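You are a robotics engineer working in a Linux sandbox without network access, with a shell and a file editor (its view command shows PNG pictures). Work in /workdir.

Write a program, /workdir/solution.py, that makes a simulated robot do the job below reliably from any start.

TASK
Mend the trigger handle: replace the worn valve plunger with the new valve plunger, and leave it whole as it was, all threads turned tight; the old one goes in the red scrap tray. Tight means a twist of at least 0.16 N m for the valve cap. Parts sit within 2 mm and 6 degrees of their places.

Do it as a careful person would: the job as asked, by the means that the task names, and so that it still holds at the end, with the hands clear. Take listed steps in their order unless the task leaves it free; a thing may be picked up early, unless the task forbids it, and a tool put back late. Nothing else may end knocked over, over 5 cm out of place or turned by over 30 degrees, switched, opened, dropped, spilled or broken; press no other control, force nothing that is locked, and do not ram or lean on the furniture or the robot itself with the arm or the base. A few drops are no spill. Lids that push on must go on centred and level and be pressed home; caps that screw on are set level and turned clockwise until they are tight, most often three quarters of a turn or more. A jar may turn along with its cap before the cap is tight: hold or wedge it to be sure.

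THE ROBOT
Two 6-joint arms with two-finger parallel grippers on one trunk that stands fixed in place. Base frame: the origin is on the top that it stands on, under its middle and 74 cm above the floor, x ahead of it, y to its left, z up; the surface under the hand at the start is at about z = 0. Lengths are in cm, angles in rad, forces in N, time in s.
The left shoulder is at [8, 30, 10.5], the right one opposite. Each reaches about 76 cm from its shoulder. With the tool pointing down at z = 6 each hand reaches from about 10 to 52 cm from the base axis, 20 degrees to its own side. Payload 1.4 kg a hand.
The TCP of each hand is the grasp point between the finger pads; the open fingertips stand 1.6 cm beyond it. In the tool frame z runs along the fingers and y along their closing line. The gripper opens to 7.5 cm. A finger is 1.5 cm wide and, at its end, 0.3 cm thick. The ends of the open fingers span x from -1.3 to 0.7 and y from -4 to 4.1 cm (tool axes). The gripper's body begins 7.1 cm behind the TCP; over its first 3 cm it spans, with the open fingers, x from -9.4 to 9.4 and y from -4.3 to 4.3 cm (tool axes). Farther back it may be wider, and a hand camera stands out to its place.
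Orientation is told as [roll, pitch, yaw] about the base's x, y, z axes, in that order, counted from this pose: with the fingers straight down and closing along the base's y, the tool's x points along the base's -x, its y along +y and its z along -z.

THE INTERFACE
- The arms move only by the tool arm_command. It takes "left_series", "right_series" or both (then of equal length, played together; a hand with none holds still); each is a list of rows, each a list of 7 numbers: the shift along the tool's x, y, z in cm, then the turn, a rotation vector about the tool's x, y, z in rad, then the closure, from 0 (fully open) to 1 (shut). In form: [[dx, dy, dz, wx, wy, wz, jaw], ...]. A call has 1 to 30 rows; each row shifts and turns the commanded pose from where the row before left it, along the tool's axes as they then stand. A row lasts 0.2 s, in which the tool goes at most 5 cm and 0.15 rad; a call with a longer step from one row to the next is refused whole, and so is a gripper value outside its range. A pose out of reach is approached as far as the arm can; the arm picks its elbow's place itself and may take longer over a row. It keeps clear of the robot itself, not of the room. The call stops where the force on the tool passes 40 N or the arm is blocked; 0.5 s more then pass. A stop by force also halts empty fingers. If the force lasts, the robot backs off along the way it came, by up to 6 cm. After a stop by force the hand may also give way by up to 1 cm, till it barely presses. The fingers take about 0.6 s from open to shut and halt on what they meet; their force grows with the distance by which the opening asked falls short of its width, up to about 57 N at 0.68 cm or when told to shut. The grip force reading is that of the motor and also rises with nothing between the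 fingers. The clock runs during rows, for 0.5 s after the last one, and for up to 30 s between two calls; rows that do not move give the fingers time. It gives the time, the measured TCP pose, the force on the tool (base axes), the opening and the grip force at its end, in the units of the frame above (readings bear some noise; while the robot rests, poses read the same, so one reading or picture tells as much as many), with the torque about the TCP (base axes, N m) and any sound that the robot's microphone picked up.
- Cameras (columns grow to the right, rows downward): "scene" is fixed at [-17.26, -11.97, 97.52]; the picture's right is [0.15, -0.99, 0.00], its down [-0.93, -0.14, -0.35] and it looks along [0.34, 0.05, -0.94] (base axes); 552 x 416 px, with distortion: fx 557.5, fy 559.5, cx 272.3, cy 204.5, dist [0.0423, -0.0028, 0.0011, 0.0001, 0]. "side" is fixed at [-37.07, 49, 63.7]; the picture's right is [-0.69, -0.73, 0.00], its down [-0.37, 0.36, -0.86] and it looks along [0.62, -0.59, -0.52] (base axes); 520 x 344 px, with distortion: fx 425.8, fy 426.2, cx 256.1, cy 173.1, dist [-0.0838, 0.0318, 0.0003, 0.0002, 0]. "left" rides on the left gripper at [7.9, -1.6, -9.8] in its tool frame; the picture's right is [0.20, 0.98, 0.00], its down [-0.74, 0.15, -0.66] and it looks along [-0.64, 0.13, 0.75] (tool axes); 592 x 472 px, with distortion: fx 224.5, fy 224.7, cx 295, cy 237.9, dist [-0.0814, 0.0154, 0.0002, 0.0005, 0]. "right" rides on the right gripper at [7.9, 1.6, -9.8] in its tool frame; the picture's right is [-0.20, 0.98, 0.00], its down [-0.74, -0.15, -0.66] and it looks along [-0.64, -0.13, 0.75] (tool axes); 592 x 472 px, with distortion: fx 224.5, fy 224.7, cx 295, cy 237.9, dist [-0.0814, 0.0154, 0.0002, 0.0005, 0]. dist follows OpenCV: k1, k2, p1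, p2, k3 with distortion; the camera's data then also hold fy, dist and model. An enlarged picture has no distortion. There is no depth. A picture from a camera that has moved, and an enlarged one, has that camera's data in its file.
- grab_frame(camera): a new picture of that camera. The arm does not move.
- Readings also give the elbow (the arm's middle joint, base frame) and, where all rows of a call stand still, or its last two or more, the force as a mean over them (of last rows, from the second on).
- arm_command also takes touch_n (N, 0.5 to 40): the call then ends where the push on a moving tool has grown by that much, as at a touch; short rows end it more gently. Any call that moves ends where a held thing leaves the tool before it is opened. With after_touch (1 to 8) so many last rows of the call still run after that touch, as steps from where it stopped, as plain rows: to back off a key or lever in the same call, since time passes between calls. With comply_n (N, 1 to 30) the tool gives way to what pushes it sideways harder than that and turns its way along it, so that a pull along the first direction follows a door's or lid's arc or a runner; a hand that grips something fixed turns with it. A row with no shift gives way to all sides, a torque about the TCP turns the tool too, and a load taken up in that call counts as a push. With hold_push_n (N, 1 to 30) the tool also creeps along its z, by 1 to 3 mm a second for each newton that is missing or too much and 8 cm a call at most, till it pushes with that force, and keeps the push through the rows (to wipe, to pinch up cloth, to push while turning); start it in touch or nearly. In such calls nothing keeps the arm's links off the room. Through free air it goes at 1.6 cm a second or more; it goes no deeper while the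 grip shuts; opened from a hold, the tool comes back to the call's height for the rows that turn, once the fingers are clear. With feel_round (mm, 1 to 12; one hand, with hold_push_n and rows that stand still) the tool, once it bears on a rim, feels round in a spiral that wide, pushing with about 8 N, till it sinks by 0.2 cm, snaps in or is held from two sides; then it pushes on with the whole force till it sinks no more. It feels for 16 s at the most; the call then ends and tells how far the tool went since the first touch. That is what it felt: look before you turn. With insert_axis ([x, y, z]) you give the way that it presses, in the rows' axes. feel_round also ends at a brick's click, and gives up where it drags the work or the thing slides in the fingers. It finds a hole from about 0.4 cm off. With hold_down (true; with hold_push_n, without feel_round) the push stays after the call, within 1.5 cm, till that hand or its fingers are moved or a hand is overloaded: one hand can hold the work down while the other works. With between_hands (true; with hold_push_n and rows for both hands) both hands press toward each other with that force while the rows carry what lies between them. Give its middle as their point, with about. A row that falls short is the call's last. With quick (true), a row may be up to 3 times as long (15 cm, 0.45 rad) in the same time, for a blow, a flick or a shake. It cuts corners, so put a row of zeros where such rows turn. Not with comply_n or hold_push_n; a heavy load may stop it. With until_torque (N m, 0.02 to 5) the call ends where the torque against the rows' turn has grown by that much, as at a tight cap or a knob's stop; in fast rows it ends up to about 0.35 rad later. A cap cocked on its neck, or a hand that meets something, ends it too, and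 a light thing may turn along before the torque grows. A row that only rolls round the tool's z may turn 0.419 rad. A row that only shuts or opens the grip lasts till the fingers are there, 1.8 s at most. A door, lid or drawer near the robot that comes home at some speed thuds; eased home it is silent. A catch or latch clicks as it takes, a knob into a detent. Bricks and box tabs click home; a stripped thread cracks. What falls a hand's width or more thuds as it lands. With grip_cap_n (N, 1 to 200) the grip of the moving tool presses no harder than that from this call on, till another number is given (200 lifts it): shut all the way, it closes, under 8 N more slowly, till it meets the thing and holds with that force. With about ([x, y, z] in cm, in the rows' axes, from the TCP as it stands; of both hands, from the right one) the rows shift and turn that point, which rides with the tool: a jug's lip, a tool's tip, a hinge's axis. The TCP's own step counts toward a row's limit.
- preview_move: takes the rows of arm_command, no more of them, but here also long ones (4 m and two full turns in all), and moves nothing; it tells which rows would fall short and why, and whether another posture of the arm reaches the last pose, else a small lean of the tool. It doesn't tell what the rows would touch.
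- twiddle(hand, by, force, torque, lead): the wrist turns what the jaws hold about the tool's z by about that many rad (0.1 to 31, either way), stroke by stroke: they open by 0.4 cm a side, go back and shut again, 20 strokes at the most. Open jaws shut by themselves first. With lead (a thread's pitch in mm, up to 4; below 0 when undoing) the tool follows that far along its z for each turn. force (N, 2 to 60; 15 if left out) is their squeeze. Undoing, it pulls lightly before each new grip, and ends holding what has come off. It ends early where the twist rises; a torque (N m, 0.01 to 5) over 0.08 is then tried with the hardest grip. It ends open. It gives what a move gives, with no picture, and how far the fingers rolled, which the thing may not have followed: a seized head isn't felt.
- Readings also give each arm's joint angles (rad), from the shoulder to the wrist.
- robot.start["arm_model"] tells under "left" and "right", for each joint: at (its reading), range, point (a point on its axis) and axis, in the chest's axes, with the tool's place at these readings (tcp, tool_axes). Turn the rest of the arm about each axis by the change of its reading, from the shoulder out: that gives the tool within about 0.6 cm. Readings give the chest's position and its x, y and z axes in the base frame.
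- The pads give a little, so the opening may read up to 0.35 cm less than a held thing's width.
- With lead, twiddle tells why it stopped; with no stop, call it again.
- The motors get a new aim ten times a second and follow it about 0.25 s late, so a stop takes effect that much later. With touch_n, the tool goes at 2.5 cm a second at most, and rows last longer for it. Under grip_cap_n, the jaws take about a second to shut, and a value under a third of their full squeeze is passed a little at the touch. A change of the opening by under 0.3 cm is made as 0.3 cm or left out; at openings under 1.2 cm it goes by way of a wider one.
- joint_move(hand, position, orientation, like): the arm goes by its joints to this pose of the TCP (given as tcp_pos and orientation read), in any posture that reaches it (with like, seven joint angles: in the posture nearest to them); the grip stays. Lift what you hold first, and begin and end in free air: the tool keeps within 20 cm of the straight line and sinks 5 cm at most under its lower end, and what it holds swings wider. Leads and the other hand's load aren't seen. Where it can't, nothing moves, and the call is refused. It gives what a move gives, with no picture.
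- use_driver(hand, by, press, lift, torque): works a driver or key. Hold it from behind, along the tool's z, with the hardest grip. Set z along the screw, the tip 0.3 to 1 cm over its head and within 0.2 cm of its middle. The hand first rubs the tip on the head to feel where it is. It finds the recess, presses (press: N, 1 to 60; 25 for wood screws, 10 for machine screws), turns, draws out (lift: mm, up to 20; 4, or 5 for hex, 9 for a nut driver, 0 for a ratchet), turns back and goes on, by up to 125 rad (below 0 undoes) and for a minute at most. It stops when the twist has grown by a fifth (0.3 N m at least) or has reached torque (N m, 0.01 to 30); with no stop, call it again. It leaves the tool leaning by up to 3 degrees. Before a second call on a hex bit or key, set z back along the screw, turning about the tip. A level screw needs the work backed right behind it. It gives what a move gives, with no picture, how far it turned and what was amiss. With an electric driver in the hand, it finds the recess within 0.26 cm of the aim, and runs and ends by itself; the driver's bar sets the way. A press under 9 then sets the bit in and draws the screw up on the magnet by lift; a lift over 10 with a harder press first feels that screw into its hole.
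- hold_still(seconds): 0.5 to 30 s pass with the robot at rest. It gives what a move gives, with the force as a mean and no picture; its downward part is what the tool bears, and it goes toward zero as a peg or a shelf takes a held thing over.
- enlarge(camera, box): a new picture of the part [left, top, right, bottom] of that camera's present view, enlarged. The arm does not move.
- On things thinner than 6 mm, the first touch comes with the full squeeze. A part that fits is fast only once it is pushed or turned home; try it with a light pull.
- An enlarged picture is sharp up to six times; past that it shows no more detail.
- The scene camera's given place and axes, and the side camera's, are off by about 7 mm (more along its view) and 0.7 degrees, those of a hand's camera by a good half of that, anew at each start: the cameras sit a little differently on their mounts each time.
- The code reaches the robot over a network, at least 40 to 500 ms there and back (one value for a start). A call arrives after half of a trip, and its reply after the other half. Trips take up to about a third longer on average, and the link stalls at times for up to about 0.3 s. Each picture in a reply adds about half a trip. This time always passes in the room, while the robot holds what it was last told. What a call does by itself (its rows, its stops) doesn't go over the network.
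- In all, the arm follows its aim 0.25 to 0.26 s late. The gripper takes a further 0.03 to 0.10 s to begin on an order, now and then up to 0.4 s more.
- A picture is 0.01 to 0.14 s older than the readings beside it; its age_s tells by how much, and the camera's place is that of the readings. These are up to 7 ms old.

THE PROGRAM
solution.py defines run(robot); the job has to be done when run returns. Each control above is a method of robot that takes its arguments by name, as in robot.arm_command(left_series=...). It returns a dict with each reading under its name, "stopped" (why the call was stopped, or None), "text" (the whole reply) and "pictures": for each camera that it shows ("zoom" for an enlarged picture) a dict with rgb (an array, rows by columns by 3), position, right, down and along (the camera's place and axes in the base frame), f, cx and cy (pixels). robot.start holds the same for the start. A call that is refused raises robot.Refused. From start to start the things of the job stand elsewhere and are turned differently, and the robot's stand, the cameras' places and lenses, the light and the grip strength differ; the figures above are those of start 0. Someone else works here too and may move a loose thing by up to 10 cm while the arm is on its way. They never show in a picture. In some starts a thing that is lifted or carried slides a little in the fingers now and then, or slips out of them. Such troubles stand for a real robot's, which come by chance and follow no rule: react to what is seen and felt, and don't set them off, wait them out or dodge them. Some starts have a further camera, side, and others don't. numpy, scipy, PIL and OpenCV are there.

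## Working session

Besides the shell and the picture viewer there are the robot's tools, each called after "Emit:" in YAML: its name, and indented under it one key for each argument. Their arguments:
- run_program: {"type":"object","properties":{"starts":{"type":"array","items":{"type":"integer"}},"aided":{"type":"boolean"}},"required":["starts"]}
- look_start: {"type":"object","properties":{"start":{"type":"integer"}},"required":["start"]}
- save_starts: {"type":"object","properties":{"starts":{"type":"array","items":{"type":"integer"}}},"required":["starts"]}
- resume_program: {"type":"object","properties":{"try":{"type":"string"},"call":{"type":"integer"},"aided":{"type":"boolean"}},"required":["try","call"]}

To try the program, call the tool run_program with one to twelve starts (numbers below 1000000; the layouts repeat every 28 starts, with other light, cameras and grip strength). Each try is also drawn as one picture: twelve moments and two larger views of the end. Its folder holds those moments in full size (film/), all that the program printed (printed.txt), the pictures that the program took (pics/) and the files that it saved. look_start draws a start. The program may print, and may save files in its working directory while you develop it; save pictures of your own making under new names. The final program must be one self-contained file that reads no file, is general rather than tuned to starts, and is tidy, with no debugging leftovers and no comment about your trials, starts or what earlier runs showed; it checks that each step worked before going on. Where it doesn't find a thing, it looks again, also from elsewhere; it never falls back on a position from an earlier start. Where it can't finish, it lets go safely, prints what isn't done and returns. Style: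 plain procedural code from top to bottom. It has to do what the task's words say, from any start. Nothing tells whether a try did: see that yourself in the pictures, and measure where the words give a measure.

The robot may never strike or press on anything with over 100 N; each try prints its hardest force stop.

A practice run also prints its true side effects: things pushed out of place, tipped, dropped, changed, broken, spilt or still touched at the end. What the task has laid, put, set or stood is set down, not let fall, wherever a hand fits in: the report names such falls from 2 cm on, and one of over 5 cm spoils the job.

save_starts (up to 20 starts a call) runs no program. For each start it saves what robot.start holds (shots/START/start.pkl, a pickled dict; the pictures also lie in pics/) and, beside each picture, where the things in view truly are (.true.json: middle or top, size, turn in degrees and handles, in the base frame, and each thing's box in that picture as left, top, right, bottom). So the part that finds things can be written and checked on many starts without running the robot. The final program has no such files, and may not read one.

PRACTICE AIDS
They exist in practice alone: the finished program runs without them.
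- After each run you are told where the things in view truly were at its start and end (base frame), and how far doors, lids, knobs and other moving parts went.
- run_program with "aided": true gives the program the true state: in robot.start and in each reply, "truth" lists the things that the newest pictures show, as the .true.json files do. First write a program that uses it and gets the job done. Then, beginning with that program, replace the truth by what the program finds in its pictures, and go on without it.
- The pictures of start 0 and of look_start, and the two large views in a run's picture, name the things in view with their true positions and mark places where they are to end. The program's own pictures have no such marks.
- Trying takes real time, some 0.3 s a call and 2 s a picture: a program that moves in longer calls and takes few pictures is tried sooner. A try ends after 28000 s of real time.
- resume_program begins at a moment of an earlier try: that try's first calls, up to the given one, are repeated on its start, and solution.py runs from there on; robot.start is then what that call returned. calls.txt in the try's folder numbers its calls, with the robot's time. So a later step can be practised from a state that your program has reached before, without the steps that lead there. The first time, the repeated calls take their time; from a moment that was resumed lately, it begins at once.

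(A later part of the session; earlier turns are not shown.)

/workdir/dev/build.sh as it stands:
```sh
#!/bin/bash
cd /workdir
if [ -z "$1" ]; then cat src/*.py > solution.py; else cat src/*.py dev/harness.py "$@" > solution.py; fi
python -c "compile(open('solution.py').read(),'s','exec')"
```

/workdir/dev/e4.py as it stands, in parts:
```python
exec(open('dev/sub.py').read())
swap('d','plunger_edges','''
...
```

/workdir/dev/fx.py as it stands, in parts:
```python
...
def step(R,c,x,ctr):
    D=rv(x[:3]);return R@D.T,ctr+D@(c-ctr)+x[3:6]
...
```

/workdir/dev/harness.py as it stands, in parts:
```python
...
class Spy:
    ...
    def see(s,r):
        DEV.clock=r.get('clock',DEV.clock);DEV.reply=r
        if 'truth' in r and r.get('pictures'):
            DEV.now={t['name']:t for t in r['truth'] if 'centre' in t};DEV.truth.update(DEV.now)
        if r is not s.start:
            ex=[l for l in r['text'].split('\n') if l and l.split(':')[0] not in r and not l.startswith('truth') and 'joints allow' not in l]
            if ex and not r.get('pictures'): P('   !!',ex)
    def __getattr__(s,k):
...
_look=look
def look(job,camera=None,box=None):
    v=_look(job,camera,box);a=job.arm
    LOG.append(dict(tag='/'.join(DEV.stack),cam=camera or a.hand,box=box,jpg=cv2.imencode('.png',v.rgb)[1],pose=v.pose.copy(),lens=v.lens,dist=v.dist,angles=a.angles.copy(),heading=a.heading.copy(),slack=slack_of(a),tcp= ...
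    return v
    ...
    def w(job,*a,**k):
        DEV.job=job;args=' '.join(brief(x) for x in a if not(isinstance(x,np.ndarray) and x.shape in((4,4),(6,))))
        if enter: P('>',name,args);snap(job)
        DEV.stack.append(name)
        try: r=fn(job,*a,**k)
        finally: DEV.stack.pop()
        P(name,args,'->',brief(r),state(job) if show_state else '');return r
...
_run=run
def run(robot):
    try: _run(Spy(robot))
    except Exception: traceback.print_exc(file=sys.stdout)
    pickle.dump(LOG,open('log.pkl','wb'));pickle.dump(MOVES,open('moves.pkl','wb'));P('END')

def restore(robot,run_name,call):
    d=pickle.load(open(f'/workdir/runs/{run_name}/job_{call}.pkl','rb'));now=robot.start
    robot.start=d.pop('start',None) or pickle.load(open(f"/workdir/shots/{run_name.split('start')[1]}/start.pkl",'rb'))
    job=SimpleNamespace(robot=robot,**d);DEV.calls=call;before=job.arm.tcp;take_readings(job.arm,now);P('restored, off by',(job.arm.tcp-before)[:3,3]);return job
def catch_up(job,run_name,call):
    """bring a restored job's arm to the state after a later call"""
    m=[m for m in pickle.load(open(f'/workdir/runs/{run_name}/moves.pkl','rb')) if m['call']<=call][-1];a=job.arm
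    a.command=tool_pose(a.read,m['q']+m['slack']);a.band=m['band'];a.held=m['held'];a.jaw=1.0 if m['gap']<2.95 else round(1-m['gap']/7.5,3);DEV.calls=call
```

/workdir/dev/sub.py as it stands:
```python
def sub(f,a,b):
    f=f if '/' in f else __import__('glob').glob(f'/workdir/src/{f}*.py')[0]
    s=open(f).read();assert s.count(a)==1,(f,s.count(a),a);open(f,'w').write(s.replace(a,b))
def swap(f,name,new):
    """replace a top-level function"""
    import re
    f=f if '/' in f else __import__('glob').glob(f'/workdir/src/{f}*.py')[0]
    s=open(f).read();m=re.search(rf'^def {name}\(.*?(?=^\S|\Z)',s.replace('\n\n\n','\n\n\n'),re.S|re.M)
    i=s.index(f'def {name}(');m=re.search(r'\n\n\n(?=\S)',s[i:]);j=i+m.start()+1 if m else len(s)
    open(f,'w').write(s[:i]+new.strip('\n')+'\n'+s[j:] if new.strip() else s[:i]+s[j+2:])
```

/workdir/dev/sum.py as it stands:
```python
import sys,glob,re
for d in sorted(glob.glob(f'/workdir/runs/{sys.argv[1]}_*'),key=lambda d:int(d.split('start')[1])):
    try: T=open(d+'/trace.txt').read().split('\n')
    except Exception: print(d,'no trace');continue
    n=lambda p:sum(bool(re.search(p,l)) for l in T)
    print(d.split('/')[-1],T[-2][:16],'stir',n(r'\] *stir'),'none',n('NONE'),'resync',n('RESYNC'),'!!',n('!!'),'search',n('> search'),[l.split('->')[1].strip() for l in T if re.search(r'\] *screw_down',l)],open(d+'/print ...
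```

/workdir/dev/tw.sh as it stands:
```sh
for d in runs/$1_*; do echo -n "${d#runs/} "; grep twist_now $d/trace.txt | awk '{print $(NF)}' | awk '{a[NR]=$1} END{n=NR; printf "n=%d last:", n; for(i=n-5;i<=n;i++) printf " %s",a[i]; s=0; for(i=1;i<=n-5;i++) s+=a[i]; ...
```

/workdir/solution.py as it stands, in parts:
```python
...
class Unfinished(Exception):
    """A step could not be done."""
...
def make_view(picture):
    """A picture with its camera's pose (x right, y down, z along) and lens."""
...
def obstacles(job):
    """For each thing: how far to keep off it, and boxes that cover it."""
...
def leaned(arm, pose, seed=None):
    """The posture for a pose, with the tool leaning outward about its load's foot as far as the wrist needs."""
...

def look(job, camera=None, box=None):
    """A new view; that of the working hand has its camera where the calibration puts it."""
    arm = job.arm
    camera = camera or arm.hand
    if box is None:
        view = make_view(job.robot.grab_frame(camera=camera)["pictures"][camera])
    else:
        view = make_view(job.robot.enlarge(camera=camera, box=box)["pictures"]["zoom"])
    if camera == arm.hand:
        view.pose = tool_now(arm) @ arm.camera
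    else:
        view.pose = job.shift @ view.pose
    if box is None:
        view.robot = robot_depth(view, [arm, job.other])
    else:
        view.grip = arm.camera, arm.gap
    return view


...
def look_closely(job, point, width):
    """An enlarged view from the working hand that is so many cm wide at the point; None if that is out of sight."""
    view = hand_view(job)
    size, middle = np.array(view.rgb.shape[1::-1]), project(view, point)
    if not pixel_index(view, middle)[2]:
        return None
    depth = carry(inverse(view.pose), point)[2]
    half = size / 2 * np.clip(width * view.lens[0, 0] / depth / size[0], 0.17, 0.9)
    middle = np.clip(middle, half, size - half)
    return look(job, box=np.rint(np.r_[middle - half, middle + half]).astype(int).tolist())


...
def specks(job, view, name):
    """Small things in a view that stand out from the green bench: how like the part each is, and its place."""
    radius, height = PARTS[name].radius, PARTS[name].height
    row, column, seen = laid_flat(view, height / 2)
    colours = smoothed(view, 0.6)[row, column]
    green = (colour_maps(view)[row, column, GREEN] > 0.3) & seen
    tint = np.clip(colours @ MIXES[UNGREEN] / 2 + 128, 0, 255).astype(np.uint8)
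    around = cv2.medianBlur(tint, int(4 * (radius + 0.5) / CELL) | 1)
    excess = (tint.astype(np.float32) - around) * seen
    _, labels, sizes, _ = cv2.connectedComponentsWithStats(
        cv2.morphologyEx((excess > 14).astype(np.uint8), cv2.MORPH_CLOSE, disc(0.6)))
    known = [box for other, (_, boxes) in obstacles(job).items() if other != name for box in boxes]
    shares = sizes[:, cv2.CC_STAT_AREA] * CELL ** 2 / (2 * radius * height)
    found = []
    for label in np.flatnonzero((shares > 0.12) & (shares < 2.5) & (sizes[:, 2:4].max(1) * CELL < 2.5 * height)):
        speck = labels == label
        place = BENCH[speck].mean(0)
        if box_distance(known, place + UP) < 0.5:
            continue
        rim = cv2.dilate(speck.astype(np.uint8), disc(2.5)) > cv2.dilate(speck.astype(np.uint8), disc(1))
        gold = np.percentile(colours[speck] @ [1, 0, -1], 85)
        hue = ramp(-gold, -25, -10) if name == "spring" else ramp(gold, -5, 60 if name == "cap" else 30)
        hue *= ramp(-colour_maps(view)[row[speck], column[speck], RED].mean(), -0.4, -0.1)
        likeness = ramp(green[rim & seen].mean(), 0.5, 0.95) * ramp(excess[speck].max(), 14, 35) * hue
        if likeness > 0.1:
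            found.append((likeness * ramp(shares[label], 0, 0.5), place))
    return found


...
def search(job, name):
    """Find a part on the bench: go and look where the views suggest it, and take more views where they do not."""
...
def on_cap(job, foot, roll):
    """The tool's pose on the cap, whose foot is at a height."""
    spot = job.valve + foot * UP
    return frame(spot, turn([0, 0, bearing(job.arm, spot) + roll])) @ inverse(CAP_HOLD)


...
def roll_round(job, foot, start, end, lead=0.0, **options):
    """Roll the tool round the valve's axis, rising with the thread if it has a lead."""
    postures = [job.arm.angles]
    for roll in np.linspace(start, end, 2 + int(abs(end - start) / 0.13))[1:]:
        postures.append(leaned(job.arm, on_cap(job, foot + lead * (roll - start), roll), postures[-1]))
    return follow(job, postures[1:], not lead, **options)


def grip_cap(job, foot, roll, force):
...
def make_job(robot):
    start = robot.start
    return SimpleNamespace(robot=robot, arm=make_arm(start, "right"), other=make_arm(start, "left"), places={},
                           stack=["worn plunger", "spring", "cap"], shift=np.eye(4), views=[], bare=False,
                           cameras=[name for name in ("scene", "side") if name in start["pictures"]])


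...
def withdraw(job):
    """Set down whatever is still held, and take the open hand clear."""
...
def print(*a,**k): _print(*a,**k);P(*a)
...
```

```bash
cd /workdir && python dev/sum.py 040 | cut -c1-140; dev/tw.sh 040; n=$(grep -n "Picking up" runs/040_start2426/trace.txt | head -1 | cut -d: -f1); sed -n "$((n-4)),$((n+25))p" runs/040_start2426/trace.txt | grep -v "settle\|travel" | sed 's/slack \[[^]]*\]//; s/  */ /g' | cut -c1-130; grep -h "NONE" -A1 runs/04[0]_*/trace.txt runs/039*/trace.txt | grep -v "^--" | sed 's/\[[^]]*\]//; s/share.*//; s/tcp.*//; s/  */ /g' | grep NONE | sort | uniq -c
```

```text
040_start2281 [642s c308] END stir 0 none 0 resync 0 !! 0 search 1 ['True'] 
040_start2310 [519s c307] END stir 0 none 0 resync 0 !! 0 search 1 ['True'] 
040_start2339 [528s c309] END stir 0 none 0 resync 0 !! 0 search 1 ['True'] 
040_start2368 [628s c312] END stir 0 none 1 resync 0 !! 0 search 1 ['True'] 
040_start2397 [559s c306] END stir 0 none 0 resync 0 !! 0 search 1 ['True'] 
040_start2426 [650s c360] END stir 0 none 4 resync 0 !! 0 search 1 ['True'] Picking up again: the spring slipped out of the fingers.
040_start2455 [640s c339] END stir 0 none 3 resync 0 !! 0 search 1 ['True'] 
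040_start2484 [655s c331] END stir 0 none 0 resync 1 !! 0 search 1 ['True'] 
040_start2505 [612s c316] END stir 0 none 0 resync 0 !! 0 search 1 ['True'] 
040_start2532 [738s c483] END stir 1 none 0 resync 1 !! 0 search 1 ['True'] 
040_start2281 n=39 last: 0.14 0.10 0.10 0.21 0.32 0.39 mean 0.12
040_start2310 n=39 last: 0.10 0.11 0.10 0.18 0.31 0.38 mean 0.11
040_start2339 n=39 last: 0.12 0.10 0.10 0.19 0.31 0.39 mean 0.10
040_start2368 n=40 last: 0.10 0.12 0.16 0.25 0.32 0.63 mean 0.10
040_start2397 n=40 last: 0.09 0.11 0.16 0.25 0.31 0.39 mean 0.11
040_start2426 n=39 last: 0.13 0.13 0.10 0.21 0.27 0.35 mean 0.10
040_start2455 n=40 last: 0.10 0.12 0.11 0.24 0.32 0.37 mean 0.11
040_start2484 n=40 last: 0.12 0.13 0.18 0.30 0.34 0.63 mean 0.12
040_start2505 n=39 last: 0.13 0.10 0.11 0.21 0.31 0.39 mean 0.12
040_start2532 n=41 last: 0.07 0.14 0.23 0.28 0.35 0.62 mean 0.11
[213s c105] fit spring NONE 
[213s c106] fit spring share 0.57 n 69 at [39.25 24.24 8.21] tilt[-0.3 -0.3] d [-0.11 0.08 -1.13] 
[220s c107] take_from_valve spring -> True 
[220s c107] > park spring
[223s c108] Picking up again: the spring slipped out of the fingers.
[223s c108] > after_slip spring
[224s c109] after_slip spring -> None 
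[224s c109] > find spring
[226s c110] lookout [31.82 35.75 0. ] -> True 
[226s c111] fit spring share 0.48 n 38 at [31.14 35.91 -0.02] tilt[-1.7 -0.3] d [-0.68 0.15 -0.02] 
[226s c111] stands spring -> True 
[226s c111] sight spring -> True 
[226s c111] find spring -> None 
[226s c111] > take_from_bench spring
[230s c114] fit spring share 0.63 n 42 at [31.29 36.11 -0.15] tilt[-1.2 -1.7] d [ 0.15 0.2 -0.14] 
[230s c114] stands spring -> True 
[234s c116] fit spring share 0.69 n 98 at [31.21 35.97 0.03] tilt[ 0.1 -0.5] d [-0.08 -0.14 0.18] 
[234s c116] stands spring -> True 
[244s c119] close_on spring 5.30 -> True tcp [31.13 35.86 7.84] tilt[-0.5 -0.1] gap 1.25 foot [31.11 35.86 5.24] tilt[0.4 0.1]
[244s c120] fit spring share 0.90 n 118 at [31.15 35.92 5.27] tilt[-0.1 -0.5] d [0.04 0.06 0.04] 
[244s c120] take_from_bench spring -> None 
[244s c120] > park spring
[248s c122] crowded [32. 36. 0.] -> False 
[248s c123] fit spring share 0.83 n 110 at [31.95 36.09 5.27] tilt[ 0.2 -0. ] d [ 0. 0. -0.] 
[259s c129] lower 0.80 -0.90 -> 0.03 tcp [32. 36.02 2.61] tilt[-0.6 -0.5] gap 1.25 foot [32.01 36.06 0.03] tilt[-0.1 0. ]
      9  fit new plunger NONE 
     20  fit spring NONE 
```

```bash
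cd /workdir && dev/build.sh && wc solution.py && (python -m pyflakes solution.py 2>&1 | head; python - <<'EOF'
import ast,re
s=open('/workdir/solution.py').read();t=ast.parse(s)
names=[n.name for n in t.body if isinstance(n,(ast.FunctionDef,ast.ClassDef))]+[x.id for n in t.body if isinstance(n,ast.Assign) for tg in n.targets for x in ast.walk(tg) if isinstance(x,ast.Name)]
used=[x.id for x in ast.walk(t) if isinstance(x,ast.Name) and isinstance(x.ctx,ast.Load)]
print('unused',[n for n in names if n not in used],'dups',{n for n in names if names.count(n)>1})
for f in t.body:
    if isinstance(f,ast.FunctionDef):
        loads={x.id for x in ast.walk(f) if isinstance(x,ast.Name) and isinstance(x.ctx,ast.Load)}
        st={x.id for x in ast.walk(f) if isinstance(x,ast.Name) and isinstance(x.ctx,ast.Store)}|{a.arg for a in f.args.args}
        if st-loads-{'_'}: print(f.name,'unused',st-loads-{'_'})
        sh=st&set(names)
        if sh: print(f.name,'shadows',sh)
print([l for l in s.split('\n') if re.search(r'\b(open\(|pickle|truth|print\(|start \d|TODO|debug)',l)])
EOF
); grep -n "#" solution.py | grep -v -- "-----" | cut -c1-150
```

```text
 1966 12540 94484 solution.py
python3.13: No module named pyflakes
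unused ['run'] dups set()
gripper_spheres shadows {'rise'}
locate shadows {'reach'}
handle_edges shadows {'hidden'}
behind_fingers shadows {'rise'}
scatter_edges shadows {'keep'}
look shadows {'box'}
specks shadows {'box'}
['            print(f"Picking up again: {trouble}.")', '        print(f"Stopped: {trouble}. Not done: {\'; \'.join(step[0] for step in steps)}.")', '        print(f"The hand could not be taken clear: {trouble}.")']
15:JOINTS = [0, 1, 3, 4, 5, 6]             # the readings that belong to the six real joints
16:DOWN = np.diag([-1.0, 1.0, -1.0])       # the tool's axes with the fingers straight down
18:PAD = np.array([0.0, 0.0, 1.0])         # the middle of the finger pads in the tool frame
19:NECK = 6.85                             # the height of the valve's mouth
21:# Each part's size; the height of its foot in the valve, and from how far over that it settles by itself;
22:# where, how wide and how hard it is gripped; the turns about its axis at which it looks different, and the
23:# share of its edges that a picture of it on the bench shows at the least.
184:# Where these are among the spheres of an arm.
356:LOW = 4.5           # things on the bench that are not looked for are no higher than this
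357:LEAST_BEND = 0.75   # with a straighter elbow, friction reads as a great force on the tool
358:CLAMPS = -13.86, 6.23       # where the handle's two clamps stand along its x
511:PLAY = np.array([-0.0026, 0, 0, 0, 0, 0])       # how far a link stays behind its motor, by its last way of turning
695:SEAM = 0.95     # the height of the dark line round the cap
696:RINGS = (0.39, 0.77, 0.745), (1.38, 1.76, 0.745), (3.63, 4.14, 0.46)        # a plunger's rings: low, high, radius
698:# Mixes of red, green and blue that are higher inside an edge than outside it.
906:        # Blur lets one colour bleed into the other, which shifts all edges of a mix alike.
1006:# The tool's roll, lean, height and distance behind the valve. Those after the ninth make up for any that fail.
1440:CARRY = LOW + 0.8       # the height at which a part's foot crosses the bench
1611:TURN_UP = 1.4       # a lying part that is turned up so far and set down finds its foot by itself
1755:PITCH = 0.2 / (2 * np.pi)       # how far the cap rises for each rad
1756:TIGHT = 0.25                    # the twist in N m, beyond all friction, at which the cap counts as tight
1757:TIGHT_SEAT = 6.0                # the height of the cap's foot when it is screwed home
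```

```bash
cd /workdir && python - <<'EOF'
exec(open('dev/sub.py').read())
import re,glob
def rename(f,func,old,new):
    f=glob.glob(f'/workdir/src/{f}*.py')[0];s=open(f).read();i=s.index(f'def {func}(');m=re.search(r'\n\n\n(?=\S)',s[i:]);j=i+m.start() if m else len(s)
    body=s[i:j];head,rest=body.split('\n',1)
    doc=re.match(r'\s*""".*?"""\n',rest,re.S);d=doc.group(0) if doc else ''
    R=lambda t:re.sub(rf'(?<![\w."]){old}\b',new,t)
    open(f,'w').write(s[:i]+R(head)+'\n'+d+R(rest[len(d):])+s[j:])
rename('a','gripper_spheres','rise','up')
rename('b','locate','reach','span')
rename('d','handle_edges','hidden','covered')
rename('d','behind_fingers','rise','up')
rename('d','scatter_edges','keep','chosen')
sub('e','def look(job, camera=None, box=None):','def look(job, camera=None, window=None):')
sub('e','''    if box is None:
        view = make_view(job.robot.grab''','''    if window is None:
        view = make_view(job.robot.grab''')
sub('e','camera=camera, box=box)','camera=camera, box=window)')
sub('e','''    if box is None:
        view.robot''','''    if window is None:
        view.robot''')
sub('e','look(job, box=np','look(job, window=np')
sub('e','"""A new view; that','"""A new view, or a window of it enlarged; that')
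sub('f','known = [box for other, (_, boxes) in obstacles(job).items() if other != name for box in boxes]','known = [each for other, (_, boxes) in obstacles(job).items() if other != name for each in boxes]')
sub('h','''        postures.append(leaned(job.arm, on_cap(job, foot + lead * (roll - start), roll), postures[-1]))
''','''        postures.append(leaned(job.arm, on_cap(job, foot + lead * (roll - start), roll), postures[-1]))
        if postures[-1] is None:
            raise Unfinished("the wrist cannot follow the cap round")
''')
swap('i','run','''
def run(robot):
    job, undone, troubles = make_job(robot), [], (Unfinished, robot.Refused, np.linalg.LinAlgError)
    steps = [("find the handle, the new plunger and the tray", get_ready),
             ("take the cap off", move, "cap", park),
             ("take the spring out", move, "spring", park),
             ("put the worn plunger in the scrap tray", move, "worn plunger", scrap),
             ("put the new plunger in", move, "new plunger", insert),
             ("put the spring back", move, "spring", insert),
             ("screw the cap on tight", close_valve)]
    for count, (task, step, *details) in enumerate(steps):
        try:
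            step(job, *details)
        except troubles as trouble:
            print(f"Could not {task}: {trouble}.")
            undone.append(task)
            # The handle can still be made whole when only the worn plunger has gone astray.
            if scrap not in details or job.stack or job.arm.held:
                undone += [later[0] for later in steps[count + 1:]]
                break
    try:
        withdraw(job)
    except troubles as trouble:
        print(f"Could not take the hand clear: {trouble}.")
    if undone:
        print(f"Not done: {'; '.join(undone)}.")
''')
sub('a','''again.

Lengths''','''again.

The arm nearer to the valve first calibrates itself by looking at the clamped handle. It then unscrews the cap,
parks cap and spring on the bench, sets the worn plunger in the tray, puts the new plunger, the spring and the cap
in place, and turns the cap tight. A part that slips, tips over or is moved is looked for and picked up again.

Lengths''')
EOF
sed -i 's/^def look(job,camera=None,box=None):/def look(job,camera=None,window=None):\n    box=window/' dev/harness.py
sed -i "s/            if ex and not r.get('pictures'): P('   !!',ex)/            if ex and not r.get('pictures'): P('   !!',ex)\n            for k in r:\n                if k not in s.start and k not in ('stopped','text') and r[k]: P('   KEY',k,r[k])/" dev/harness.py
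dev/build.sh && awk 'length>120' solution.py; diff <(cat dev/src_ctx10/[abd]_*.py) <(cat src/[abd]_*.py) | grep '^>' | grep -E '\b(up|span|covered|chosen)\b' | cut -c1-140; grep -n "def look(" -A 17 solution.py; dev/build.sh dev/none.py
```

```text
> in place, and turns the cap tight. A part that slips, tips over or is moved is looked for and picked up again.
>     for up, back in ((0.3, -0.4), (1.6, -1), (3.2, -2.4), (4.8, -4.2), (6.8, -8.4)):
>         half = 0.2 + 0.15 * up
>             spheres += [(x, side * (gap / 2 + half), 1.6 - up, half + 0.1) for side in (-1, 1)]
> def locate(views, marks, pitch, middle=(30, 0), span=80):
>     spots = lattice(np.arange(-span, span, pitch), np.arange(-span, span, pitch), [0]) + [*middle, 0]
>     covered = (x > -12.2) & (x < -1.5) & (off_axis < 1.6) & (mix != RUSTY)
>     covered |= (level < 1) & (x > -17) & (x < 12.8) & (off_axis < np.where((x > -14.3) & (x < 4.9), 1.15, 0.8))
>     covered |= (level < 1) & (x > -10) & (x < 0) & (np.abs(y) < 1) & (z > 1) & (z < 4)
>     covered |= (np.abs(x) < 1.9) & (np.abs(y) < 1.9) & (z > 1) & (z < 6.1)
>     covered |= (np.hypot(x, y) < 1.7) & (z > 5) & (z < 9.4) & (mix != GOLDEN)
>     covered |= clamp & (mix != DIM) & (mix != BRIGHT) | clamp & (level < 1)
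>     return edges[~covered.any(1)]
>     up, beside = 1.7 - z, np.abs(y) - gap / 2
>     return ((up > 0) & (beside > 0) & (beside < 0.4 + 0.2 * up) & (x < 1) & (x > -0.8 - 0.7 * up)).any(1)
>     chosen = np.flatnonzero(seen)[::1 + seen.sum() // 160]
>     if len(chosen) < 10:
>     edges, normals, middle = edges[chosen], normals[chosen, None], edges[chosen, :3].mean(0)
1066:def look(job, camera=None, window=None):
1067-    """A new view, or a window of it enlarged; that of the working hand has its camera where the calibration puts it."""
1068-    arm = job.arm
1069-    camera = camera or arm.hand
1070-    if window is None:
1071-        view = make_view(job.robot.grab_frame(camera=camera)["pictures"][camera])
1072-    else:
1073-        view = make_view(job.robot.enlarge(camera=camera, box=window)["pictures"]["zoom"])
1074-    if camera == arm.hand:
1075-        view.pose = tool_now(arm) @ arm.camera
1076-    else:
1077-        view.pose = job.shift @ view.pose
1078-    if window is None:
1079-        view.robot = robot_depth(view, [arm, job.other])
1080-    else:
1081-        view.grip = arm.camera, arm.gap
1082-    return view
1083-
```

```bash
cd /workdir && cat dev/build.sh && ls src dev | head -100 && wc -l src/*.py solution.py
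```

```text
#!/bin/bash
cd /workdir
if [ -z "$1" ]; then cat src/*.py > solution.py; else cat src/*.py dev/harness.py "$@" > solution.py; fi
python -c "compile(open('solution.py').read(),'s','exec')"
dev:
I_cap.pkl
I_spring.pkl
R0.pkl
R1.pkl
ba.py
ba2.py
build.sh
e1.py
e2.py
e3.py
e4.py
ev.py
fallen.pkl
fing.pkl
fing2.pkl
fits.pkl
fx.py
g21.pkl
g22.pkl
g23.pkl
harness.py
lay.py
ld.py
lib0.py
m.png
m1.png
mont.py
mv.py
none.py
ov.py
r.py
sheet.py
sheet_scene_0.png
sheet_scene_18.png
sheet_scene_9.png
show.py
spring_items.pkl
src_ctx10
src_ctx3
src_ctx6
src_ctx7
src_ctx8
src_ctx9
sub.py
sum.py
t1.py
t10.py
t11.py
t12.py
t13.py
t14.py
t15.py
t16.py
t17.py
t18.py
t19.py
t2.py
t20.py
t21.py
t22.py
t23.py
t24.py
t25.py
t26.py
t27.py
t28.py
t29.py
t3.py
t30.py
t31.py
t32.py
t4.py
t40.py
t41.py
t42.py
t43.py
t44.py
t45.py
t46.py
t47.py
t48.py
t5.py
t50.py
t51.py
t52.py
t53.py
t54.py
t55.py
t56.py
t57.py
t58.py
t59.py
t6.py
t60.py
t61.py
t62.py
t63.py
t64.py
t65.py
   289 src/a_base.py
    67 src/b_survey.py
   339 src/c_motion.py
   311 src/d_edges.py
   146 src/e_calib.py
   287 src/f_find.py
   315 src/g_parts.py
   116 src/h_cap.py
   107 src/i_run.py
  2070 solution.py
  4047 total
```

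```bash
cd /workdir && cat src/i_run.py && cat dev/none.py | head -80
```

```text
# ---------------------------------------------------------------- the job

def make_job(robot):
    start = robot.start
    return SimpleNamespace(robot=robot, arm=make_arm(start, "right"), other=make_arm(start, "left"), places={},
                           stack=["worn plunger", "spring", "cap"], shift=np.eye(4), views=[], bare=False,
                           cameras=[name for name in ("scene", "side") if name in start["pictures"]])


def get_ready(job):
    survey(job)
    calibrate(job)
    search(job, "new plunger")
    if "tray" not in job.places:
        find_tray(job)


def pick_up(job, name, lost):
    """Take a part from the valve or the bench; one that was lost from sight is looked for first."""
    if name in job.stack:
        if unscrew(job) if name == "cap" else take_from_valve(job, name):
            return
        job.stack.remove(name)
        lost = True
    if lost:
        find(job, name)
    take_from_bench(job, name)


def after_slip(job, name):
    """Take the empty fingers clear. A part that fell near the valve is first felt for in it."""
    spot = tool_now(job.arm)[:3, 3] * [1, 1, 0]
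    near_valve = np.linalg.norm(spot - job.valve) < 10
    if near_valve and name not in job.stack:
        job.stack.append(name)
    if not near_valve:
        job.places[name] = frame(spot)
    set_jaw(job, PARTS[name].width + 2.2)
    rise(job, valve_top(job) + 1 if near_valve else CARRY)


def move(job, name, put_down):
    """Pick a part up and put it down as told, again and again till that has worked."""
    for attempt in range(6):
        try:
            pick_up(job, name, lost=attempt > 0)
            if put_down(job, name):
                return
        except Slipped as trouble:
            print(f"Picking up again: {trouble}.")
            after_slip(job, name)
            if put_down is scrap and name not in job.stack and in_tray(job):
                del job.places[name]
                return
    raise Unfinished(f"the {name} could not be brought to its place")


def close_valve(job):
    """Set the cap on and screw it tight; one that jams early or does not take is set on anew."""
    for _ in range(3):
        move(job, "cap", insert)
        if screw_down(job):
            return
    raise Unfinished("the cap did not go down its thread")


def withdraw(job):
    """Set down whatever is still held, and take the open hand clear."""
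    arm = job.arm
    try:
        if arm.held:
            park(job, arm.held)
    except Unfinished:
        if arm.held:
            lower(job, tool_now(arm), 0, -tool_now(arm)[2, 3])
    arm.held = None
    set_jaw(job, max(arm.gap, 5))
    rise(job, 14)


def run(robot):
    job, undone, troubles = make_job(robot), [], (Unfinished, robot.Refused, np.linalg.LinAlgError)
    steps = [("find the handle, the new plunger and the tray", get_ready),
             ("take the cap off", move, "cap", park),
             ("take the spring out", move, "spring", park),
             ("put the worn plunger in the scrap tray", move, "worn plunger", scrap),
             ("put the new plunger in", move, "new plunger", insert),
             ("put the spring back", move, "spring", insert),
             ("screw the cap on tight", close_valve)]
    for count, (task, step, *details) in enumerate(steps):
        try:
            step(job, *details)
        except troubles as trouble:
            print(f"Could not {task}: {trouble}.")
            undone.append(task)
            # The handle can still be made whole when only the worn plunger has gone astray.
            if scrap not in details or job.stack or job.arm.held:
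                undone += [later[0] for later in steps[count + 1:]]
                break
    try:
        withdraw(job)
    except troubles as trouble:
        print(f"Could not take the hand clear: {trouble}.")
    if undone:
        print(f"Not done: {'; '.join(undone)}.")
```

```bash
cd /workdir && cat src/a_base.py src/b_survey.py
```

```text
"""Mend the trigger handle: change the valve plunger and screw the cap down again.

The arm nearer to the valve first calibrates itself by looking at the clamped handle. It then unscrews the cap,
parks cap and spring on the bench, sets the worn plunger in the tray, puts the new plunger, the spring and the cap
in place, and turns the cap tight. A part that slips, tips over or is moved is looked for and picked up again.

Lengths are in cm and angles in rad. A pose is a 4 x 4 matrix in the base frame; a posture holds the six joint
angles of an arm. The handle's frame lies on the bench under the valve, with x toward the white tube.
"""
from functools import partial
from itertools import islice, product
from types import SimpleNamespace

import cv2
import numpy as np
from scipy.optimize import least_squares
from scipy.spatial.transform import Rotation

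JOINTS = [0, 1, 3, 4, 5, 6]             # the readings that belong to the six real joints
DOWN = np.diag([-1.0, 1.0, -1.0])       # the tool's axes with the fingers straight down
UP = np.array([0.0, 0.0, 1.0])
PAD = np.array([0.0, 0.0, 1.0])         # the middle of the finger pads in the tool frame
NECK = 6.85                             # the height of the valve's mouth

# Each part's size; the height of its foot in the valve, and from how far over that it settles by itself;
# where, how wide and how hard it is gripped; the turns about its axis at which it looks different, and the
# share of its edges that a picture of it on the bench shows at the least.
PLUNGER = SimpleNamespace(radius=0.75, height=4.5, seat=4.0, leeway=0.45, grip=3.85, width=0.8, force=30,
                          looks=[0], shows=0.52)
PARTS = {"cap": SimpleNamespace(radius=1.5, height=3.2, seat=6.6, leeway=0.35, grip=1.9, width=2.92, force=35,
                                looks=np.radians([0, 10, 20]), shows=0.52),
         "spring": SimpleNamespace(radius=0.7, height=2.6, seat=6.2, leeway=1.0, grip=1.9, width=1.3, force=12,
                                   looks=np.radians(np.arange(0, 360, 36)), shows=0.33),
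         "new plunger": PLUNGER, "worn plunger": PLUNGER}


class Unfinished(Exception):
    """A step could not be done."""


class Slipped(Unfinished):
    """The part has left the fingers."""


# ---------------------------------------------------------------- geometry

def turn(vector):
    return cv2.Rodrigues(np.asarray(vector, float))[0]


def rotvec(matrix):
    return Rotation.from_matrix(matrix).as_rotvec()


def frame(position, axes=np.eye(3)):
    pose = np.eye(4)
    pose[:3, :3], pose[:3, 3] = axes, position
    return pose


def flat(x, y, yaw):
    return frame([x, y, 0], turn([0, 0, yaw]))


def inverse(pose):
    return frame(-pose[:3, :3].T @ pose[:3, 3], pose[:3, :3].T)


def carry(pose, points):
    return np.asarray(points, float) @ pose[:3, :3].T + pose[:3, 3]


def nudge(step):
    """The pose of a small step: three shifts, then a rotation vector."""
    return frame(step[:3], turn(step[3:6]))


def step_of(pose):
    return np.r_[pose[:3, 3], rotvec(pose[:3, :3])]


def raised(pose, height):
    return frame(height * UP) @ pose


def orthonormal(matrix):
    u, _, vt = np.linalg.svd(np.array(matrix, float))
    return u @ vt


def unit(vectors):
    return vectors / np.linalg.norm(vectors, axis=-1, keepdims=True)


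def lattice(*axes):
    return np.stack(np.meshgrid(*axes, indexing="ij"), -1).reshape(-1, len(axes)).astype(float)


def ramp(value, low, high):
    return np.clip((value - low) / (high - low), 0, 1)


def wrap(angle):
    return (angle + np.pi) % (2 * np.pi) - np.pi


# ---------------------------------------------------------------- the arms' kinematics and bulk

def make_chain(zero, points, axes, tool):
    """An arm's joint axes and tool as they stand at the posture called zero."""
    return SimpleNamespace(zero=zero, points=points, axes=axes, tool=tool,
                           cross=np.array([np.cross(np.eye(3), axis) for axis in axes]))


def make_arm(start, hand):
    """An arm has two chains: one that gives its readings, and one, to be calibrated, that gives its true place."""
    model = start["arm_model"][hand]
    chest = frame(start["chest position"], orthonormal(start["chest axes"]).T)
    axes = np.array(model["axis"])[JOINTS] @ chest[:3, :3].T
    chain = make_chain(np.array(model["at"])[JOINTS], carry(chest, np.array(model["point"])[JOINTS]),
                       unit(axes),
                       chest @ frame(model["tcp"], orthonormal(model["tool_axes"]).T))
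    arm = SimpleNamespace(hand=hand, read=chain, true=chain, limits=np.array(model["range"])[JOINTS],
                          heading=np.zeros(6), jaw=0.0, held=None, hold=None,
                          band=np.outer([-1, 1], [0.008, 0.015, 0.017, 0.013, 0.009, 0.013]))
    take_readings(arm, start)
    arm.command = arm.tcp
    arm.camera = inverse(arm.tcp) @ make_view(start["pictures"][hand]).pose
    return arm


def take_readings(arm, reply):
    axes = Rotation.from_euler("xyz", reply[arm.hand + "_orientation"]).as_matrix() @ DOWN
    arm.tcp = frame(reply[arm.hand + "_tcp_pos"], axes)
    arm.reading = {key: reply[arm.hand + name] for key, name in
                   (("position", "_tcp_pos"), ("orientation", "_orientation"), ("like", "_joint angles"))}
    arm.angles = solve(arm.read, arm.tcp, np.array(reply[arm.hand + "_joint angles"])[JOINTS])[0]
    arm.gap = reply[arm.hand + "_finger_gap"]
    arm.force = np.array(reply[arm.hand + "_wrist_force"])
    arm.torque = np.array(reply[arm.hand + "_torque"])


def links(chain, postures):
    """How far each of the six links has moved from where the chain has it, for one posture or many."""
    angle = (np.asarray(postures) - chain.zero)[..., None, None]
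    moves = np.zeros(angle.shape[:-2] + (4, 4))
    moves[..., :3, :3] = np.eye(3) + np.sin(angle) * chain.cross + (1 - np.cos(angle)) * (chain.cross @ chain.cross)
    moves[..., :3, 3] = chain.points - (moves[..., :3, :3] @ chain.points[..., None])[..., 0]
    moves[..., 3, 3] = 1
    for i in range(1, 6):
        moves[..., i, :, :] = moves[..., i - 1, :, :] @ moves[..., i, :, :]
    return moves


def tool_pose(chain, posture):
    return links(chain, posture)[..., 5, :, :] @ chain.tool


def solve(chain, pose, posture):
    """The posture near the given one that has the tool at the pose, and whether there is one."""
    posture = np.array(posture, float)
    for _ in range(40):
        moves = links(chain, posture)
        now = moves[5] @ chain.tool
        error = np.r_[pose[:3, 3] - now[:3, 3], 20 * cv2.Rodrigues(pose[:3, :3] @ now[:3, :3].T)[0].ravel()]
        if np.linalg.norm(error) < 1e-3:
            break
        axes = (moves[:, :3, :3] @ chain.axes[..., None])[..., 0]
        points = (moves[:, :3, :3] @ chain.points[..., None])[..., 0] + moves[:, :3, 3]
        jacobian = np.c_[np.cross(axes, now[:3, 3] - points), 20 * axes].T
        change = np.linalg.solve(jacobian.T @ jacobian + 0.05 * np.eye(6), jacobian.T @ error)
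        posture += change * min(1, 0.4 / np.abs(change).max())
    return posture, np.linalg.norm(error) < 0.02


def gripper_spheres(arm, gap):
    """Spheres (x, y, z, radius) in the tool frame that cover the gripper and its camera."""
    spheres = [(-4.4, 0, -11, 3.4), (-4.4, 0, -16, 3.4), (2, 0, -11.3, 1.2),
               (7.9, 1.6 if arm.hand == "right" else -1.6, -10, 1.9)]
    spheres += [(x, y, -7.3, 1.6) for x in (-8, -4.4, -0.8) for y in (-4, 0, 4)]
    for up, back in ((0.3, -0.4), (1.6, -1), (3.2, -2.4), (4.8, -4.2), (6.8, -8.4)):
        half = 0.2 + 0.15 * up
        for x in np.linspace(0.5 - half, back, 2 + int(-back / 2)):
            spheres += [(x, side * (gap / 2 + half), 1.6 - up, half + 0.1) for side in (-1, 1)]
    return np.array(spheres)


# Where these are among the spheres of an arm.
SHOULDER, UPPER_ARM, HAND, FINGERS = slice(0, 3), slice(2, 10), slice(19, None), slice(32, None)


def arm_spheres(arm, postures, gap):
    """Centres (posture, sphere, xyz) and radii of spheres that cover the arm and, last, what it holds."""
    chain = arm.true
    shoulder, elbow, wrist, swivel = chain.points[1:5]
    top = elbow + 5.8 * np.cross(wrist - elbow, chain.axes[2]) / np.linalg.norm(wrist - elbow)
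    hand = gripper_spheres(arm, gap)
    if arm.held:
        part = PARTS[arm.held]
        axis = carry(arm.hold, lattice([0], [0], np.linspace(part.radius, part.height - part.radius, 3)))
        hand = np.vstack([hand, np.c_[axis, [part.radius] * 3]])
    groups = [(1, [(*shoulder + side * chain.axes[1], 2) for side in (-3.5, 3.5)]),
              (1, [(*shoulder + t * (elbow - shoulder), 3.4) for t in np.linspace(0, 0.85, 7)] + [(*elbow, 5)]),
              (2, [(*top + t * (wrist - top), 3.6) for t in np.linspace(0, 1, 7)] + [(*top, 5)]),
              (3, [(*swivel + 1.8 * np.sign(chain.axes[4] @ (swivel - wrist)) * chain.axes[4], 3.8)]),
              (5, np.c_[carry(chain.tool, hand[:, :3]), hand[:, 3]])]
    link = np.concatenate([[i] * len(group) for i, group in groups])
    spheres = np.vstack([group for _, group in groups])
    moves = links(chain, np.atleast_2d(postures))[:, link]
    return (moves[..., :3, :3] @ spheres[:, :3, None])[..., 0] + moves[..., :3, 3], spheres[:, 3]


# ---------------------------------------------------------------- pictures

def make_view(picture):
    """A picture with its camera's pose (x right, y down, z along) and lens."""
    axes = orthonormal([picture["right"], picture["down"], picture["along"]]).T
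    lens = np.array([[picture["f"], 0, picture["cx"]], [0, picture.get("fy", picture["f"]), picture["cy"]], [0, 0, 1]])
    return SimpleNamespace(rgb=picture["rgb"], pose=frame(picture["position"], axes), lens=lens,
                           dist=np.array(picture.get("dist", np.zeros(5)), float), maps=None, robot=None, grip=None,
                           specks={})


def to_pixels(view, local):
    """Pixels of points in the camera's frame; those behind the camera or far aside land off the picture."""
    depth = np.maximum(local[..., 2], 1e-3)
    x, y = local[..., 0] / depth, local[..., 1] / depth
    k1, k2, p1, p2, k3 = view.dist
    r2 = np.minimum(x * x + y * y, 5)
    gain = 1 + r2 * (k1 + r2 * (k2 + r2 * k3))
    x, y = x * gain + p2 * r2 + 2 * x * (p1 * y + p2 * x), y * gain + p1 * r2 + 2 * y * (p1 * y + p2 * x)
    pixels = np.stack([view.lens[0, 0] * x + view.lens[0, 2], view.lens[1, 1] * y + view.lens[1, 2]], -1)
    return np.where((r2 < 5)[..., None], pixels, -1e3)


def project(view, points):
    return to_pixels(view, carry(inverse(view.pose), points))


def on_level(view, pixels, height):
    """Where the rays of these pixels meet a level plane."""
    plain = cv2.undistortPointsIter(np.array(pixels, float).reshape(-1, 1, 2), view.lens, view.dist, None, None,
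                                    (cv2.TERM_CRITERIA_COUNT, 20, 0)).reshape(-1, 2)
    rays = np.c_[plain, np.ones(len(plain))] @ view.pose[:3, :3].T
    return view.pose[:3, 3] + rays * ((height - view.pose[2, 3]) / np.minimum(rays[:, 2], -1e-3))[:, None]


def pixel_index(view, pixels):
    """Row and column of each pixel, and whether it lies in the picture."""
    size = np.array(view.rgb.shape[1::-1])
    index = np.clip(np.rint(pixels), 0, size - 1).astype(int)
    return index[..., 1], index[..., 0], ((pixels > 0) & (pixels < size - 1)).all(-1)


GREEN, WHITE, ORANGE, YELLOW, RED, BLUE, DARK = range(7)


def colour_maps(view):
    """How well each pixel agrees with each of the named colours, from 0 to 1."""
    if view.maps is None:
        rgb = cv2.GaussianBlur(view.rgb.astype(np.float32), (0, 0), 0.6)
        hue, saturation, value = np.moveaxis(cv2.cvtColor(rgb, cv2.COLOR_RGB2HSV), 2, 0)

        def tone(middle, width, least):
            near = ramp(width - np.abs((hue - middle + 180) % 360 - 180), -2, 2)
            return near * ramp(saturation, 0.75 * least, 1.25 * least) * ramp(value, 25, 45)

        green = tone(150, 28, 0.15)
        bench = np.median(value[green > 0.5]) if (green > 0.5).mean() > 0.02 else 100
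        white = ramp(-saturation, -0.22, -0.14) * ramp(value, 0.8 * bench, 1.15 * bench)
        dark = ramp(-saturation, -0.35, -0.25) * ramp(-value, -1.0 * bench, -0.7 * bench)
        view.maps = np.stack([green, white, tone(20, 10, 0.35), tone(48, 13, 0.45), tone(0, 10, 0.42),
                              tone(218, 24, 0.42), dark], -1).astype(np.float16)
    return view.maps


def robot_depth(view, arms):
    """For each pixel, how far off the nearest part of an arm is."""
    depth = np.full(view.rgb.shape[:2], 1e3, np.float32)
    spheres = [arm_spheres(arm, arm.angles, arm.gap) for arm in arms]
    local = carry(inverse(view.pose), np.vstack([centres[0] for centres, _ in spheres]))
    radii = np.concatenate([radii for _, radii in spheres])
    for i in np.argsort(-local[:, 2]):
        if local[i, 2] > radii[i] + 2:
            centre = np.clip(to_pixels(view, local[i]), -9e3, 9e3).astype(int)
            size = int(view.lens[0, 0] * (radii[i] + 0.4 + 0.005 * local[i, 2]) / local[i, 2])
            cv2.circle(depth, tuple(centre.tolist()), size, float(local[i, 2] - radii[i]), -1)
    return depth


# ---------------------------------------------------------------- finding the big things

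def probes(*groups):
    """Rows of x, y, z, colour, weight: where a thing shows a colour, or (weight below 0) does not."""
    return np.vstack([np.c_[points, np.tile([colour, weight / len(points)], (len(points), 1))]
                      for points, colour, weight in groups])


def on_leaflet(places):
    """Points on the leaflet's leaning face, from (across, share of its height)."""
    places = np.asarray(places, float)
    return np.c_[places[:, 0], 15.1 * places[:, 1] - 9.65, 26.5 * places[:, 1]]


HANDLE_PROBES = probes(
    ([[0, 0, 8.2]], YELLOW, 2), (lattice([-0.7, 0.7], [-0.7, 0.7], [8.2]), YELLOW, 2),
    (lattice([-3, 3], [-3, 3], [8.2]), YELLOW, -1), (lattice(np.arange(-10.5, -2.9, 1.5), [0], [5]), ORANGE, 4),
    (lattice([-16, -9, -5, 2, 9, 11], [-2.2, 2.2], [0.8]), WHITE, 2), (lattice([-13.5, 6.1], [-1, 1], [5.6]), DARK, 1),
    (lattice([-15, -8, 0, 9], [-5, 5], [0]), GREEN, 1), (lattice([-15, -8, 0, 9], [-6, 6], [0]), WHITE, -3))
TRAY_PROBES = probes(
    ([[0, 0, 1.5]], RED, 1), (lattice([-6, -3, 0, 3, 6], [-4, 0, 4], [2]), RED, 6),
    (lattice([-8.5, 8.5], [-3, 0, 3], [2]), RED, -2), (lattice([-5, 0, 5], [-6.5, 6.5], [2]), RED, -2))
LEAFLET_FACE = on_leaflet(lattice(np.linspace(-20, 20, 9), [0.04, 0.4, 0.8, 0.96]))
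LEAFLET_PRINT = on_leaflet([[-19, 0.11], [-17, 0.1], [-4, 0.59], [-2, 0.56], [8.5, 0.57], [10.5, 0.54], [-2, 0.28]])
LEAFLET_PROBES = probes(
    (on_leaflet([[0, 0.4]]), GREEN, -0.1), (LEAFLET_FACE, WHITE, 5), (LEAFLET_FACE, GREEN, -8),
    (LEAFLET_PRINT, ORANGE, 4), (LEAFLET_PRINT, WHITE, -5),
    (lattice(np.linspace(-20, 20, 9), [-10.7, -13], [0]), GREEN, 3),
    (lattice(np.linspace(-20, 20, 9), [-10.7], [0]), WHITE, -2),
    (on_leaflet(lattice([-22, 22], [0.05, 0.2, 0.35, 0.5])), GREEN, 2))


def agreement(views, marks, places):
    """How well the views bear out a thing at each place (x, y, yaw): about 1 for each view that shows it whole."""
    cos, sin = np.cos(places[:, 2:]), np.sin(places[:, 2:])
    points = np.stack([places[:, :1] + cos * marks[:, 0] - sin * marks[:, 1],
                       places[:, 1:2] + sin * marks[:, 0] + cos * marks[:, 1], 0 * cos + marks[:, 2]], -1)
    total = np.zeros(len(places))
    for view in views:
        local = carry(inverse(view.pose), points)
        row, column, seen = pixel_index(view, to_pixels(view, local))
        seen &= local[..., 2] < view.robot[row, column]
        total += (colour_maps(view)[row, column, marks[:, 3].astype(int)] * seen) @ marks[:, 4]
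    return total / np.abs(marks[marks[:, 4] > 0, 4]).sum()


def locate(views, marks, pitch, middle=(30, 0), span=80):
    """The place (x, y, yaw) that fits the views best, and its score. The first mark must lie over the origin."""
    spots = lattice(np.arange(-span, span, pitch), np.arange(-span, span, pitch), [0]) + [*middle, 0]
    if marks[0, 4] > 0:
        spots = spots[agreement(views, marks[:1], spots) > 0.3]
    else:
        spots = spots[spots[:, 0] > 0]
    if not len(spots):
        return None, 0
    places = np.vstack([spots + [0, 0, yaw] for yaw in np.arange(0, 2 * np.pi, np.pi / 12)])
    scores = np.concatenate([agreement(views, marks, part) for part in np.array_split(places, len(places) // 3000 + 1)])
    best, best_score = None, 0
    for place in places[np.argsort(-scores)[:25]]:
        for scale in (0.6, 0.4, 0.2):
            near = place + lattice(*[np.arange(-2, 3)] * 3) * scale * [pitch, pitch, 0.2]
            scores = agreement(views, marks, near)
            place = near[scores >= scores.max() - 0.01].mean(0)
        if scores.max() > best_score:
            best, best_score = place, scores.max()
    return best, best_score
```

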